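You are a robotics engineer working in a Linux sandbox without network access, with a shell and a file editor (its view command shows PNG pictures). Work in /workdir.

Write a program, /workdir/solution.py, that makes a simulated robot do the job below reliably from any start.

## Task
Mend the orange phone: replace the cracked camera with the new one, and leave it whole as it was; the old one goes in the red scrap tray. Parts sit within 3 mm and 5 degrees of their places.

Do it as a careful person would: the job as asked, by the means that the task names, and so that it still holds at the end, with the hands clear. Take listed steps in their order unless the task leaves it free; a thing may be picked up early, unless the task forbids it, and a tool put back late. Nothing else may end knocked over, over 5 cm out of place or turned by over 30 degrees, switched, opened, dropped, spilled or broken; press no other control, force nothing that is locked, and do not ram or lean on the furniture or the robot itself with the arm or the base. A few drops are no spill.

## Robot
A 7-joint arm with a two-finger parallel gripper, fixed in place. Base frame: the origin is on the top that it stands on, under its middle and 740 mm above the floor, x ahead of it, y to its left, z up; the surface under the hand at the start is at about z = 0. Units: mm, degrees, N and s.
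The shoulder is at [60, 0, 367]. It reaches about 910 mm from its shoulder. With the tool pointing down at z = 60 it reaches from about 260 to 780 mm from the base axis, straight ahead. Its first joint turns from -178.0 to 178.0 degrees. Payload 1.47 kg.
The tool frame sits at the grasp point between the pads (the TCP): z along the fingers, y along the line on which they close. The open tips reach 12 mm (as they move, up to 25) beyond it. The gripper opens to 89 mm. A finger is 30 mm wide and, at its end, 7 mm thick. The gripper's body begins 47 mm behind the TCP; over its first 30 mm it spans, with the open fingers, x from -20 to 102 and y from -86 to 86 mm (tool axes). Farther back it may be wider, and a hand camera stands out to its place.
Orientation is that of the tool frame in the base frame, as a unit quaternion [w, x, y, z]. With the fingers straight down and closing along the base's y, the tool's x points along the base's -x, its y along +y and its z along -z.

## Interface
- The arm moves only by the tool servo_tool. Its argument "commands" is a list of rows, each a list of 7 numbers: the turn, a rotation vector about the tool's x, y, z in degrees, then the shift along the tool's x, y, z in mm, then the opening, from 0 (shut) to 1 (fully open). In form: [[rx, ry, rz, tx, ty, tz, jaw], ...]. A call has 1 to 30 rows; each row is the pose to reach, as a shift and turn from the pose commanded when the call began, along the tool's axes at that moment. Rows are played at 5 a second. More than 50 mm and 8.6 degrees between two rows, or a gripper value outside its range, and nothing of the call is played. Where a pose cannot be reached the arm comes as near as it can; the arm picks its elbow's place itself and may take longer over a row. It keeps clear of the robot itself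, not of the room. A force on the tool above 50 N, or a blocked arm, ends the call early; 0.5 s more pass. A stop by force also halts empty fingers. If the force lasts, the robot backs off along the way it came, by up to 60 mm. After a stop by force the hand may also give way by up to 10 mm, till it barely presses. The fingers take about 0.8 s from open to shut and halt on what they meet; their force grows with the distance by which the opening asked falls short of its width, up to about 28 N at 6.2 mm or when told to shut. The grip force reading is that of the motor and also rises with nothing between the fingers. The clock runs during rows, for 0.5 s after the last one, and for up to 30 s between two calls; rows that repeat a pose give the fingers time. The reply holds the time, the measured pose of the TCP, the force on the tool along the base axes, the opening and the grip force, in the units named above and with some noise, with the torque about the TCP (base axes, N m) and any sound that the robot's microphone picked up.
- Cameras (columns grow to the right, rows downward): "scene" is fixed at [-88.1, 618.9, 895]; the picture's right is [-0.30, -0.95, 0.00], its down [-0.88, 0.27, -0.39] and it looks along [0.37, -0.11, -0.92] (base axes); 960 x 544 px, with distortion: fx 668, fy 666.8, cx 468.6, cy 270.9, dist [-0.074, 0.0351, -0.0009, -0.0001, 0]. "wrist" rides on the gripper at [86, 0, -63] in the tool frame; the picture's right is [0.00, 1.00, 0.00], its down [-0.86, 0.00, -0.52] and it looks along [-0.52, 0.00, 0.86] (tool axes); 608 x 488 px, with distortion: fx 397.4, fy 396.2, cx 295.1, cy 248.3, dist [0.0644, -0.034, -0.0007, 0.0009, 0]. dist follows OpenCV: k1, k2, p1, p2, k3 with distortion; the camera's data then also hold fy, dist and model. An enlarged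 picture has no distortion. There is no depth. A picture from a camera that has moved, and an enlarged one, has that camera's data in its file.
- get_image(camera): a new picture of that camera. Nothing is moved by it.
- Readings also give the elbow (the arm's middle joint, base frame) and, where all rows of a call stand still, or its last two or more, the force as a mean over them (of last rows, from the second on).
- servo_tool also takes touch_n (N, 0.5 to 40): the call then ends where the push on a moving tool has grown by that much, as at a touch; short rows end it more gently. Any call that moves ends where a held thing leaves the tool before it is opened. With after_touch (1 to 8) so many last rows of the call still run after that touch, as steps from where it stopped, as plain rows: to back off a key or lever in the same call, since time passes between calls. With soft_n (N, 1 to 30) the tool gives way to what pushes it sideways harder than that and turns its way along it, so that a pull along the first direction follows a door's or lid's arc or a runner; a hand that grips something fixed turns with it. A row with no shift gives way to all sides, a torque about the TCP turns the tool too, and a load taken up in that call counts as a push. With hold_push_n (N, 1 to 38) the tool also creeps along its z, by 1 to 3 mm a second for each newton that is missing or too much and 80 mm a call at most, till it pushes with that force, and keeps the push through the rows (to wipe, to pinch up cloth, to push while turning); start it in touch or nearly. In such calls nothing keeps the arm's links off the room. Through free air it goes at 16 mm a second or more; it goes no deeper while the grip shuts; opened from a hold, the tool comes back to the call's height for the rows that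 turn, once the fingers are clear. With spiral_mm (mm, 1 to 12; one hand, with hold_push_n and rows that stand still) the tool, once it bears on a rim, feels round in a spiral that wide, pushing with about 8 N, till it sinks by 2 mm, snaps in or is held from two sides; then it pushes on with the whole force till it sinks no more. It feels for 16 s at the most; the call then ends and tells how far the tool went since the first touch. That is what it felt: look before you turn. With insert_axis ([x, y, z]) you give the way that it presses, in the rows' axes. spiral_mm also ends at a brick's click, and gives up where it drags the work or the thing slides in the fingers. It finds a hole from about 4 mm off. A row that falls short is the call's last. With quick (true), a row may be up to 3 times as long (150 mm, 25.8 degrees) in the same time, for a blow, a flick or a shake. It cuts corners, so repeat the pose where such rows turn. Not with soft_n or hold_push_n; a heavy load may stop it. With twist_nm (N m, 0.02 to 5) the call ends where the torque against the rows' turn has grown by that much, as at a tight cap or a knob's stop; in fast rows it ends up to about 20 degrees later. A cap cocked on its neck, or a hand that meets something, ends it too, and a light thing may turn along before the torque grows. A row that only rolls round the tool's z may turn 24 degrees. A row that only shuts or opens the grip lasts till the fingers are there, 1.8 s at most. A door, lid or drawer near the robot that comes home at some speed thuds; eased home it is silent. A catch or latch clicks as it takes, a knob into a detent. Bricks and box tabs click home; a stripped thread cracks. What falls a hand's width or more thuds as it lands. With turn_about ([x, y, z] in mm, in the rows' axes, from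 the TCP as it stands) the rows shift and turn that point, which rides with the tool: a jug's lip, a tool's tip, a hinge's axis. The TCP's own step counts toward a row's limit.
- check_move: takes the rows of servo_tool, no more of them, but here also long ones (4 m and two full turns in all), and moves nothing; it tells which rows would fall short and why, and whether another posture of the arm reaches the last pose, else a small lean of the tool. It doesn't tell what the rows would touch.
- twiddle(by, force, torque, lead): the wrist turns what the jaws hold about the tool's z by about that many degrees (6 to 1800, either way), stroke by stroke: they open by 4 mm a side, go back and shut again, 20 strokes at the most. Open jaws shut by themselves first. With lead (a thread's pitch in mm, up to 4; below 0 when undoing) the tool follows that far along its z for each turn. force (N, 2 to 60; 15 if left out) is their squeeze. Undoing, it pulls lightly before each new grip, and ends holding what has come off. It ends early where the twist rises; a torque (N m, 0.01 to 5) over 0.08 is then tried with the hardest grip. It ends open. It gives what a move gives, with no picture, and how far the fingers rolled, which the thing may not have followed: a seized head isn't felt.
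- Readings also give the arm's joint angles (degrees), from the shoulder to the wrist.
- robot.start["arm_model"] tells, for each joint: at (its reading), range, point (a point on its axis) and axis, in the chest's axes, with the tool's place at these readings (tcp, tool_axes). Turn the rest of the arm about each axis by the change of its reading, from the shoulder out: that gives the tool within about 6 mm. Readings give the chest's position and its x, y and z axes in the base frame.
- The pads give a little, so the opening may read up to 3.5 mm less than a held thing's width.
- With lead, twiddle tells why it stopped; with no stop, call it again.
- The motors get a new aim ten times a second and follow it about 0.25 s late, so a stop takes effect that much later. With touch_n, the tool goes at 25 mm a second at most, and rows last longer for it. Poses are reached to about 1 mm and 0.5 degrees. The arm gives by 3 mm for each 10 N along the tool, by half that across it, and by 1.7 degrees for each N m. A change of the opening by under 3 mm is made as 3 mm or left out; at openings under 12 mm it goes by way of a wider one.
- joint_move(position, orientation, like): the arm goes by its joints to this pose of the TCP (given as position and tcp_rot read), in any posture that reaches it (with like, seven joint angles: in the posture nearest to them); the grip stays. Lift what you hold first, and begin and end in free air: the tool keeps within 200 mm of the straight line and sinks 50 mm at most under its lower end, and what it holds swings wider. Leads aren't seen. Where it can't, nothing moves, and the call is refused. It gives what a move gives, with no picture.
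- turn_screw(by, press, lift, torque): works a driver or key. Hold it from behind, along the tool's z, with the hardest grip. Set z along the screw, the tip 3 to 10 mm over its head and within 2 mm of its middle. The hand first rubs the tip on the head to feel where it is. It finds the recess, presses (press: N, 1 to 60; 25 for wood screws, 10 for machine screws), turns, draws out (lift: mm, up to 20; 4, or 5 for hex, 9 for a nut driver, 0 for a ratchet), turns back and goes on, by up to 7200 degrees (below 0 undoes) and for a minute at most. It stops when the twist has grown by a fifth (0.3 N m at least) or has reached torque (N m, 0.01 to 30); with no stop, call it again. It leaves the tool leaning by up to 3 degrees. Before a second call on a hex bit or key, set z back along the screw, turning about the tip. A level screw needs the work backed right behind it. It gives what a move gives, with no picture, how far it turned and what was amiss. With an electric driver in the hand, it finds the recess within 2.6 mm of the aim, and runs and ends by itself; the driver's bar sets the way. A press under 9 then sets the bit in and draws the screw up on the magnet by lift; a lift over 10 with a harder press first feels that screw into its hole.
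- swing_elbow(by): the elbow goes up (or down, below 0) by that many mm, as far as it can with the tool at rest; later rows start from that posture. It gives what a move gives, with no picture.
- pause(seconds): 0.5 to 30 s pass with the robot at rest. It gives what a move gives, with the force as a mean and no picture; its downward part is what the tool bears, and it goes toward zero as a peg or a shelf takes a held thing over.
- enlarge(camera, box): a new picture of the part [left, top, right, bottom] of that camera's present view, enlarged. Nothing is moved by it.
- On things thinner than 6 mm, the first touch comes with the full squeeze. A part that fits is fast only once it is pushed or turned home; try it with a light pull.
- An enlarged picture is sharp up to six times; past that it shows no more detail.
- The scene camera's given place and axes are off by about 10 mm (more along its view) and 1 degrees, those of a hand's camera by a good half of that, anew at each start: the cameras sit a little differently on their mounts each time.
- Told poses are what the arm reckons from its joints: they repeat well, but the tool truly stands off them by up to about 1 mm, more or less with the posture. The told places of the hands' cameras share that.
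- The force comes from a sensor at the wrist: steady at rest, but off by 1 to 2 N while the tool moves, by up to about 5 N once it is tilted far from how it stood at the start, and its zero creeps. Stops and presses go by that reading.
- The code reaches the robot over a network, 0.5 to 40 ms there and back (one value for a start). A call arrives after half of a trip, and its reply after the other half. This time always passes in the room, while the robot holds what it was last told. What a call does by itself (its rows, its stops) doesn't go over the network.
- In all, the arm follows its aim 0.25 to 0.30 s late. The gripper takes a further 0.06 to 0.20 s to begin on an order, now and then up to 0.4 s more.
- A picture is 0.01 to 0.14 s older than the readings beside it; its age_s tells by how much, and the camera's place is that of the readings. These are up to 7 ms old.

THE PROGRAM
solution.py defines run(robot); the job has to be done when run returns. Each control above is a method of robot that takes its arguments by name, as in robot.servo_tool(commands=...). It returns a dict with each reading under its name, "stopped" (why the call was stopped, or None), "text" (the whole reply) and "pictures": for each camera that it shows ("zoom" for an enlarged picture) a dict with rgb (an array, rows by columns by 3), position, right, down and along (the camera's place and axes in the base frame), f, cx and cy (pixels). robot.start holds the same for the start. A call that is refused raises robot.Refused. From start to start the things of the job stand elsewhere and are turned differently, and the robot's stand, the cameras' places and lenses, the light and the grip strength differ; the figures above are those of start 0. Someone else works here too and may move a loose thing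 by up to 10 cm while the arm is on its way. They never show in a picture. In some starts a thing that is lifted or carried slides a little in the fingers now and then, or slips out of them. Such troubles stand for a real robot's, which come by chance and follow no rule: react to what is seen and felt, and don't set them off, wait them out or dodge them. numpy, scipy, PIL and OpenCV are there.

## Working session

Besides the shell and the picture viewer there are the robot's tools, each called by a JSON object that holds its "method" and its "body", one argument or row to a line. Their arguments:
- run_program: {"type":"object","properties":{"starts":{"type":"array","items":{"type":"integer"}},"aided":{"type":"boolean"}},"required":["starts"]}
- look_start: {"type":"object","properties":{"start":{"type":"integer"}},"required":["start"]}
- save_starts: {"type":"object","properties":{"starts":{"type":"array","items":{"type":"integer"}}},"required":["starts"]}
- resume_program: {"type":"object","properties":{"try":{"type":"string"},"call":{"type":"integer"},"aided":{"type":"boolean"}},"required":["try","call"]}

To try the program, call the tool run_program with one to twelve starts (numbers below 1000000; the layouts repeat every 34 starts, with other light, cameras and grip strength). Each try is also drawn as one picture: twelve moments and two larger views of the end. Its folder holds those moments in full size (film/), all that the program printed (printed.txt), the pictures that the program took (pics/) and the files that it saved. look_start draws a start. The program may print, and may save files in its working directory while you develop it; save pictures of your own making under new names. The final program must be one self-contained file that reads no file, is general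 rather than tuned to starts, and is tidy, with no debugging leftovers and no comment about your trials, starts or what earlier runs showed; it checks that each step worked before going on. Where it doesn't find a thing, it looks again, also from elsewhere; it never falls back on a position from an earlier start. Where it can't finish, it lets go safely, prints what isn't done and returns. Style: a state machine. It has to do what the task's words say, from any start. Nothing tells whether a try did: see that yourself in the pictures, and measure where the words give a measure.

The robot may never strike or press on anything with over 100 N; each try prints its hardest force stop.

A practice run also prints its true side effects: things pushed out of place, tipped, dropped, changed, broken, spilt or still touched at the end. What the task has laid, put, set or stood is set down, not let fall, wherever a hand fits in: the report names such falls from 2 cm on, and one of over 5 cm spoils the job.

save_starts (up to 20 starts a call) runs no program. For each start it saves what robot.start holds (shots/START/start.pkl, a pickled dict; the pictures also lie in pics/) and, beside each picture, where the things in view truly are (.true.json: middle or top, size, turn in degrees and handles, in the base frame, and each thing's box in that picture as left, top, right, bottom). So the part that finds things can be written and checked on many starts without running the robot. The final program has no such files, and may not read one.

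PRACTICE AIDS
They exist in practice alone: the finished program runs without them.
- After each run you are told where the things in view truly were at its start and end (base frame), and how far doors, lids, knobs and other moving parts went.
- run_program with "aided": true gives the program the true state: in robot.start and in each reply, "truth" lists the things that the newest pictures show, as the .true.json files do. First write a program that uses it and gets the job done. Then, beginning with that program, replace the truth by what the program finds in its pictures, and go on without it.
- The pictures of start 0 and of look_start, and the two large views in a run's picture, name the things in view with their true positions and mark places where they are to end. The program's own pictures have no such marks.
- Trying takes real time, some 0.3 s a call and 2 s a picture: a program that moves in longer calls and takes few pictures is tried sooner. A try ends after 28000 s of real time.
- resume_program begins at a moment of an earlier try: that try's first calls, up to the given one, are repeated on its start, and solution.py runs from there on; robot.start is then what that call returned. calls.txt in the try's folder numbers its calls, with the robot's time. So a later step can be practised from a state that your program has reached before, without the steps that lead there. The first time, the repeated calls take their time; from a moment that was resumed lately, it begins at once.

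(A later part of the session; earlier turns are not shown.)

{"method": "run_program", "body": {
  "starts": [0,3,5,7,9,10],
  "aided": true
}}

```text
start 0: the program ran to its end; ended at 756 s after 554 calls; force stops 0; side effects: none; picture: runs/049_start0/film.png
truly, at the start (base frame, mm): opened chassis middle [220.0, 520.0, 23.0], turned -90.0 degrees; rear shell middle [220.0, 520.0, 30.0], turned -90.0 degrees; new camera middle [312.0, 568.0, 2.0], turned 46.0 degrees; bumper case middle [220.0, 520.0, 31.0], turned -90.0 degrees; red scrap tray top [275.0, 665.0, 4.0], turned -90.0 degrees; round cell middle [185.0, 130.0, 35.0], turned -90.0 degrees; round cell middle [237.0, 130.0, 35.0], turned -40.0 degrees
truly, at the end (base frame, mm): rear shell middle [220.0, 520.0, 30.0], turned -90.0 degrees; bumper case middle [220.0, 520.0, 31.0], turned -90.0 degrees; cracked camera middle [268.0, 650.0, 6.0], turned -89.0 degrees; red scrap tray top [275.0, 665.0, 4.0], turned -90.0 degrees; scrap tray middle [275.0, 665.0, 8.0], turned -90.0 degrees; repair leaflet middle [481.0, 493.0, 133.0], turned -79.0 degrees; round cell middle [237.0, 130.0, 35.0], turned -40.0 degrees; round cell middle [185.0, 130.0, 35.0], turned -90.0 degrees; round cell middle [237.0, 88.0, 35.0], turned 60.0 degrees; round cell middle [185.0, 88.0, 35.0], turned 10.0 degrees
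307 pick_up the top shield is not where it was
478 check_seat the bumper case does not sit right
554 check_seat the bumper case does not sit right
debug stop
calls 554 t 755.9 real 673

start 3: the program ran to its end; ended at 630 s after 461 calls; force stops 0; side effects: none; picture: runs/049_start3/film.png
truly, at the start (base frame, mm): opened chassis middle [488.0, 106.0, 23.0], turned -135.0 degrees; rear shell middle [488.0, 106.0, 30.0], turned -135.0 degrees; new camera middle [436.0, 2.0, 4.0], turned -103.0 degrees; bumper case middle [488.0, 106.0, 31.0], turned -135.0 degrees; red scrap tray top [594.0, 18.0, 4.0], turned -123.0 degrees; repair leaflet middle [685.0, -119.0, 133.0], turned -135.0 degrees; scrap tray middle [594.0, 18.0, 8.0], turned -123.0 degrees
truly, at the end (base frame, mm): rear shell middle [488.0, 106.0, 30.0], turned -135.0 degrees; bumper case middle [488.0, 106.0, 31.0], turned -135.0 degrees; cracked camera middle [592.0, 26.0, 6.0], turned -135.0 degrees; red scrap tray top [594.0, 18.0, 4.0], turned -123.0 degrees; scrap tray middle [594.0, 18.0, 8.0], turned -123.0 degrees; repair leaflet middle [685.0, -119.0, 133.0], turned -135.0 degrees; round cell middle [224.0, -182.0, 35.0], turned -85.0 degrees; round cell middle [187.0, -145.0, 35.0], turned -135.0 degrees; contact plate middle [274.0, -245.0, 19.0], turned -133.0 degrees
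445 final_check the bumper case does not sit right
calls 461 t 630.4 real 544

start 5: the program ran to its end; ended at 573 s after 422 calls; force stops 0; side effects: none; picture: runs/049_start5/film.png
truly, at the start (base frame, mm): opened chassis middle [559.0, 177.0, 23.0], turned -135.0 degrees; rear shell middle [559.0, 177.0, 30.0], turned -135.0 degrees; new camera middle [632.0, 242.0, 2.0], turned -48.0 degrees; bumper case middle [559.0, 177.0, 31.0], turned -135.0 degrees; red scrap tray top [463.0, 298.0, 4.0], turned -66.0 degrees; scrap tray middle [463.0, 298.0, 8.0], turned -66.0 degrees
truly, at the end (base frame, mm): rear shell middle [559.0, 177.0, 30.0], turned -135.0 degrees; bumper case middle [559.0, 177.0, 31.0], turned -135.0 degrees; cracked camera middle [455.0, 296.0, 6.0], turned -135.0 degrees; red scrap tray top [463.0, 298.0, 4.0], turned -66.0 degrees; scrap tray middle [463.0, 298.0, 8.0], turned -66.0 degrees; repair leaflet middle [679.0, -106.0, 133.0], turned -134.0 degrees; round cell middle [295.0, -111.0, 35.0], turned -85.0 degrees; contact plate middle [344.0, -175.0, 19.0], turned -133.0 degrees
calls 422 t 572.7 real 499

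start 7: the program ran to its end; ended at 315 s after 236 calls; force stops 0; side effects: none; picture: runs/049_start7/film.png
truly, at the start (base frame, mm): opened chassis middle [283.0, -594.0, 23.0], turned 135.0 degrees; rear shell middle [283.0, -594.0, 30.0], turned 135.0 degrees; new camera middle [181.0, -719.0, 2.0], turned -11.0 degrees; bumper case middle [283.0, -594.0, 31.0], turned 135.0 degrees; red scrap tray top [392.0, -509.0, 4.0], turned -54.0 degrees; round cell middle [32.0, -293.0, 35.0], turned 135.0 degrees; round cell middle [-5.0, -330.0, 35.0], turned -175.0 degrees; round cell middle [2.0, -264.0, 35.0], turned -125.0 degrees; round cell middle [-27.0, -234.0, 35.0], turned -25.0 degrees; round cell middle [-64.0, -271.0, 35.0], turned 25.0 degrees; scrap tray middle [392.0, -509.0, 8.0], turned -54.0 degrees; round cell middle [-57.0, -204.0, 35.0], turned 75.0 degrees; round cell middle [-94.0, -241.0, 35.0], turned 125.0 degrees
truly, at the end (base frame, mm): opened chassis middle [283.0, -594.0, 23.0], turned 135.0 degrees; customer board middle [257.0, -620.0, 26.0], turned 135.0 degrees; lower board middle [317.0, -560.0, 26.0], turned 135.0 degrees; fitted battery middle [291.0, -586.0, 28.0], turned 135.0 degrees; lens bracket middle [147.0, -572.0, 5.0], turned 135.0 degrees; top shield middle [84.0, -524.0, 7.0], turned 135.0 degrees; speaker box middle [317.0, -560.0, 29.0], turned 135.0 degrees; rear shell middle [148.0, -445.0, 7.0], turned 135.0 degrees; new camera middle [181.0, -719.0, 2.0], turned -11.0 degrees; second camera middle [248.0, -628.0, 29.0], turned 135.0 degrees; third camera middle [239.0, -618.0, 29.0], turned 135.0 degrees; chip can middle [273.0, -620.0, 29.0], turned 135.0 degrees; sim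 reader middle [256.0, -604.0, 29.0], turned 135.0 degrees; bumper case middle [204.0, -503.0, 8.0], turned 135.0 degrees; cracked camera middle [384.0, -512.0, 6.0], turned 135.0 degrees; red scrap tray top [392.0, -509.0, 4.0], turned -54.0 degrees
117 lay_aside the top shield did not come to rest
223 pick_up the fingers have no room round the new camera
236 pick_up the fingers have no room round the new camera
debug stop
calls 236 t 315.4 real 246

start 9: the program ran to its end; ended at 834 s after 579 calls; force stops 0; side effects: mend case is still touched; picture: runs/049_start9/film.png
truly, at the start (base frame, mm): opened chassis middle [594.0, 212.0, 23.0], turned -135.0 degrees; rear shell middle [594.0, 212.0, 30.0], turned -135.0 degrees; new camera middle [541.0, 386.0, 2.0], turned -170.0 degrees; bumper case middle [594.0, 212.0, 31.0], turned -135.0 degrees; red scrap tray top [479.0, 163.0, 6.0], turned 178.0 degrees; round cell middle [330.0, -76.0, 35.0], turned -85.0 degrees; contact plate middle [380.0, -139.0, 19.0], turned -133.0 degrees; round cell middle [300.0, -105.0, 35.0], turned 15.0 degrees; round cell middle [293.0, -39.0, 35.0], turned -135.0 degrees; round cell middle [264.0, -69.0, 35.0], turned -35.0 degrees; round cell middle [271.0, -135.0, 35.0], turned 115.0 degrees; round cell middle [234.0, -98.0, 35.0], turned 65.0 degrees; round cell middle [241.0, -165.0, 35.0], turned -145.0 degrees; charger board middle [298.0, -221.0, 19.0], turned -137.0 degrees; round cell middle [204.0, -128.0, 35.0], turned 165.0 degrees; scrap tray middle [479.0, 163.0, 10.0], turned 178.0 degrees
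truly, at the end (base frame, mm): bumper case middle [590.0, 215.0, 51.0], turned -135.0 degrees; cracked camera middle [475.0, 157.0, 8.0], turned -135.0 degrees; red scrap tray top [479.0, 163.0, 6.0], turned 178.0 degrees; scrap tray middle [479.0, 163.0, 10.0], turned 178.0 degrees; repair leaflet middle [795.0, 81.0, 133.0], turned -127.0 degrees; round cell middle [293.0, -39.0, 35.0], turned -135.0 degrees; round cell middle [264.0, -69.0, 35.0], turned -35.0 degrees
194 pick_up the new camera is not where it was
502 seat the bumper case does not go in
579 seat the bumper case does not go in
debug stop
calls 579 t 833.7 real 745

start 10: the program ran to its end; ended at 570 s after 432 calls; force stops 0; side effects: none; picture: runs/049_start10/film.png
truly, at the start (base frame, mm): opened chassis middle [559.0, 177.0, 23.0], turned -135.0 degrees; rear shell middle [559.0, 177.0, 30.0], turned -135.0 degrees; new camera middle [456.0, 242.0, 2.0], turned -83.0 degrees; bumper case middle [559.0, 177.0, 31.0], turned -135.0 degrees; red scrap tray top [666.0, 211.0, 4.0], turned -135.0 degrees; round cell middle [295.0, -111.0, 35.0], turned -85.0 degrees; round cell middle [258.0, -74.0, 35.0], turned -135.0 degrees; scrap tray middle [666.0, 211.0, 8.0], turned -135.0 degrees; round cell middle [265.0, -141.0, 35.0], turned 15.0 degrees; contact plate middle [344.0, -175.0, 19.0], turned -133.0 degrees; round cell middle [228.0, -104.0, 35.0], turned -35.0 degrees; repair leaflet middle [804.0, -3.0, 133.0], turned -135.0 degrees; round cell middle [199.0, -134.0, 35.0], turned 65.0 degrees
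truly, at the end (base frame, mm): rear shell middle [559.0, 177.0, 30.0], turned -135.0 degrees; bumper case middle [559.0, 177.0, 31.0], turned -135.0 degrees; cracked camera middle [659.0, 216.0, 6.0], turned -135.0 degrees; red scrap tray top [666.0, 210.0, 4.0], turned -135.0 degrees; scrap tray middle [666.0, 210.0, 8.0], turned -135.0 degrees; repair leaflet middle [804.0, -3.0, 133.0], turned -135.0 degrees; round cell middle [295.0, -111.0, 35.0], turned -85.0 degrees; round cell middle [258.0, -74.0, 35.0], turned -135.0 degrees; contact plate middle [344.0, -175.0, 19.0], turned -133.0 degrees; round cell middle [265.0, -141.0, 35.0], turned 15.0 degrees
calls 432 t 569.9 real 503
```

```bash
cd /workdir; for s in 0 9; do echo == $s; grep -A22 "^seat bumper" runs/049_start$s/log.txt | grep -v "hold_push_n': \(8\|14\|20\)," | head -26 | cut -c1-175; done; echo == 3; grep -A4 "^final_check" runs/049_start3/log.txt | cut -c1-175
```

```text
== 0
seat bumper case call 428 t 559.0
    refit 435 [-6.2  0.6 54.4 -0.1  0.1  0.2] share 0.64 moved [-0.7  0.3 -0.2  0.   0.1  0.1] truth [-4.3  0.2 49. ] top 55.0 yaw -0.0 tilt 0
     # 442 {'touch_n': 2.5} [-3.6 -0.7 56.7] F [-0.6  0.1  0.3] w 61.7  stopped in row 3: touch
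     # 443 {'hold_push_n': 6, 'spiral_mm': 3} [-11.6  -3.6  56.5] F [-0.9 -1.6  6. ] w 61.7  
    insert 446 home [-4.  -0.2 47.3] -179.4 at [-11.9  -3.6  56.5] 179.7 False
    refit 450 [-5.5 -1.  52.3 -0.  -0.1  0.5] share 0.62 moved [ 0.5 -0.2 -0.1  0.  -0.1 -0.1] truth [-3.3 -0.8 47. ] top 53.0 yaw 1.0 tilt 0
     # 458 {'touch_n': 2.5} [-3.4  0.1 56.9] F [-0.3 -0.2  0.3] w 61.7  stopped in row 2: touch
     # 459 {'hold_push_n': 6, 'spiral_mm': 3} [ 0.5 -0.4 48.3] F [-1.3 -1.1  5.4] w 61.7  stopped in row 3: it sank and bears again, or is held from two sides
    insert 460 home [-4.  -0.2 47.3] -178.9 at [ 0.6  0.  48.4] -179.4 True
     # 464 {'hold_push_n': 26, 'soft_n': 2} [ 0.6  0.5 47.7] F [-1.2 -2.5 24.1] w 61.7  
     # 465 {'hold_push_n': 32, 'soft_n': 2} [ 0.2  0.  46.5] F [-0.8 -2.7 29.8] w 61.7 snap 
    release 475 [-1.7 -0.1 35.6  0.   0.   0.2]
check_seat bumper case call 475 t 630.4
    refit 478 [-1.4 -0.1 36.3  0.  -0.2  0.2] share 0.97 moved [ 4.5  0.2 -0.  -0.  -0.2 -0.1] truth [ 0.7  0.2 31. ] top 37.0 yaw -0.0 tilt 0
!! 478 the bumper case does not sit right
recover bumper case call 478 t 632.4
    survey 484 tray [ 56.  144.6  14.7  -0.    0.   -0.1]
fetch bumper case call 484 t 639.5
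    inspect_layer 487 [-1.4 -0.1 36.3  0.  -0.2  0.2] -> [-0.9  0.1 36.7  0.1 -0.9  0.3] truth [ 0.7  0.2 31. ] top 37.0 yaw -0.0 tilt 0
pick_up bumper case call 487 t 643.8
--
seat bumper case call 500 t 659.6
    refit 504 [-6.  -0.5 51.7 -0.3  0.9  0.5] share 0.69 moved [ 0.2  0.3 -0.6  0.   1.   0.2] truth [-4.3  0.2 46. ] top 53.0 yaw 1.0 tilt 1
     # 511 {'touch_n': 2.5} [-6.2  0.1 59.6] F [-0.4  0.   0.8] w 61.7  stopped in row 3: touch
     # 512 {'hold_push_n': 6, 'spiral_mm': 3} [-6.2  0.2 54.4] F [-1.2  0.2  5.6] w 61.7  stopped in row 3: it sank and bears again, or is held from two sides
    insert 513 home [-6.5 -0.1 50.6] -179.8 at [-6.2  0.2 54.4] -179.6 False
== 9
seat bumper case call 461 t 628.9
    refit 468 [-6.7  0.4 54.1 -0.1  0.2  0.5] share 0.64 moved [-1.2  0.1 -0.1  0.   0.2  0.1] truth [-4.4  0.9 49. ] top 55.0 yaw 0.0 tilt 0
     # 475 {'touch_n': 2.5} [-4.6  0.2 57. ] F [-0.7  0.  -0.1] w 61.6  stopped in row 3: touch
     # 476 {'hold_push_n': 6, 'spiral_mm': 3} [-3.6 -0.3 52.2] F [-0.7  0.6  5.4] w 61.6  stopped in row 3: it sank and bears again, or is held from two sides
    insert 477 home [-4.7 -0.  47.6] -179.7 at [-3.6 -0.3 52.2] -179.5 False
    refit 481 [-5.9 -0.2 52.7  0.  -2.1  0.1] share 0.61 moved [-0.3  0.1  0.3  0.  -2.2 -0.3] truth [-3.  -0.5 48. ] top 56.0 yaw 0.0 tilt 2
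     # 486 {'touch_n': 2.5} [-3.1 -0.  57.1] F [-0.2 -0.1 -0.1] w 61.6  stopped in row 3: touch
     # 487 {'hold_push_n': 6, 'spiral_mm': 3} [-11.4  -1.   56.7] F [-1.5 -1.   5.8] w 61.6  
    insert 489 home [-3.7 -0.1 47.2] -178.8 at [-11.4  -1.1  56.7] -179.0 False
    refit 493 [-5.8  0.3 54.4 -0.1 -0.   0.3] share 0.66 moved [ 0.3 -0.3 -0.2  0.  -0.1  0. ] truth [-3.7  0.2 49. ] top 55.0 yaw 0.0 tilt 0
     # 498 {'touch_n': 2.5} [-4.1 -0.  56.7] F [-0.6  0.1  0.4] w 61.6  stopped in row 3: touch
     # 499 {'hold_push_n': 6, 'spiral_mm': 3} [-5.1  0.1 51.8] F [-0.3  1.5  5.1] w 61.6  stopped in row 3: it sank and bears again, or is held from two sides
    insert 500 home [-3.9 -0.1 47.2] -180.0 at [-5.1  0.1 51.8] -179.9 False
!! 502 the bumper case does not go in
recover bumper case call 502 t 709.7
     # 506 {'touch_n': 3} [ 42.  104.3  23.6] F [-0.2 -0.2 -0.1] w 61.6  stopped in row 11: touch
    release 508 [ 40.2 104.5  11.    0.    0.    0.1]
    survey 514 tray [ -48.2 -115.8   16.5   -0.    -0.   -47.3]
fetch bumper case call 514 t 729.8
    inspect_layer 517 [ 40.2 104.5  11.    0.    0.    0.1] -> [ 42.1 104.2  11.    0.    0.    0.1] truth [ 42.2 104.1   6. ] top 11.0 yaw 0.0 tilt 0
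pick_up bumper case call 517 t 734.5
    refit 520 [ 41.9 104.6  11.    0.    0.    0.1] share 0.95 moved [-0.2  0.4 -0.   0.   0.   0. ] truth [ 42.2 104.1   6. ] top 11.0 yaw 0.0 tilt 0
    grip 530 tool [ 43.2 105.3  25.5] head -180 w 44.8 hold [ 1.2 -0.7 14.5]
seat bumper case call 532 t 751.1
    refit 539 [-4.9  1.7 53.9  0.1  0.2  0.3] share 0.61 moved [ 0.1  0.6 -0.2  0.   0.2  0.3] truth [-3.7  1.6 49. ] top 54.0 yaw 0.0 tilt 0
     # 544 {'touch_n': 2.5} [-4.6  0.6 57.7] F [-0.6 -0.1 -0.6] w 61.6  stopped in row 2: touch
== 3
final_check bumper case call 435 t 602.1
    inspect_camera 441 [130.3  16.5   8.2] -> [130.2  16.8   8.2   0.    0.    0.1] up truth [129.2  15.5   6. ] top 9.0 yaw -0.2 tilt 0
    refit 445 [-0.8  0.1 36.7 -0.  -0.8 -0.4] share 0.88 moved [ 0.4 -0.  -1.5 -0.  -0.8 -0. ] truth [-0.9 -1.1 31. ] top 37.0 yaw -0.2 tilt 0
!! 445 the bumper case does not sit right
recover bumper case call 445 t 613.2
--
final_check bumper case call 451 t 619.3
    inspect_camera 457 [130.2  16.8   8.2] -> [130.3  16.6   8.3   0.    0.    0.2] up truth [129.2  15.5   6. ] top 9.0 yaw -0.2 tilt 0
    refit 461 [-0.8 -0.1 36.9 -0.  -0.8 -0.4] share 0.88 moved [ 0.4 -0.3 -1.2 -0.  -0.8 -0. ] truth [-0.9 -1.1 31. ] top 37.0 yaw -0.2 tilt 0
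```

```bash
cd /workdir; ls dev runs | head -100; wc -l dev/*.py
```

```text
dev:
bench.py
build.sh
clean.py
core.py
debug.py
e1.py
e2.py
e3.py
e4.py
e5.py
hand.py
job.py
job_old.py
lib.py
mont.py
off.py
sub.py
t1.py
t2.py
t3.py
t4.py
t5.py
t6.py
tab.py
vis.py

runs:
002_start0
003_start0
004_start0
005_start0
006_start0
007_start0
008_start0
009_start13
009_start17
010_start0
011_start0
012_start0
013_start0
014_start0
015_start0
016_start0
017_start0
018_start0
019_start0
020_start0
021_start0
022_start0
023_start0
024_start0
025_start0
025_start1
025_start13
025_start17
025_start3
026_start0
026_start1
026_start13
026_start3
027_start1
028_start1
029_start1
030_start0
030_start12
030_start13
030_start15
030_start17
030_start8
031_start1
032_start1
032_start13
032_start17
033_start1
033_start12
033_start13
033_start8
034_start13
035_start13
036_start13
037_start13
038_start13
039_start13
040_start12
041_start12
042_start13
043_start0
043_start2
043_start3
043_start4
043_start5
043_start6
044_start6
045_start6
046_start6
047_start6
048_start6
049_start0
049_start10
   170 dev/bench.py
  1534 dev/clean.py
   166 dev/core.py
    65 dev/debug.py
    19 dev/e1.py
    22 dev/e2.py
    27 dev/e3.py
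    25 dev/e4.py
    20 dev/e5.py
   170 dev/hand.py
   766 dev/job.py
   338 dev/job_old.py
   120 dev/lib.py
    12 dev/mont.py
    25 dev/off.py
     5 dev/sub.py
    16 dev/t1.py
    14 dev/t2.py
    15 dev/t3.py
     9 dev/t4.py
    17 dev/t5.py
    27 dev/t6.py
    13 dev/tab.py
   262 dev/vis.py
  3857 total
```

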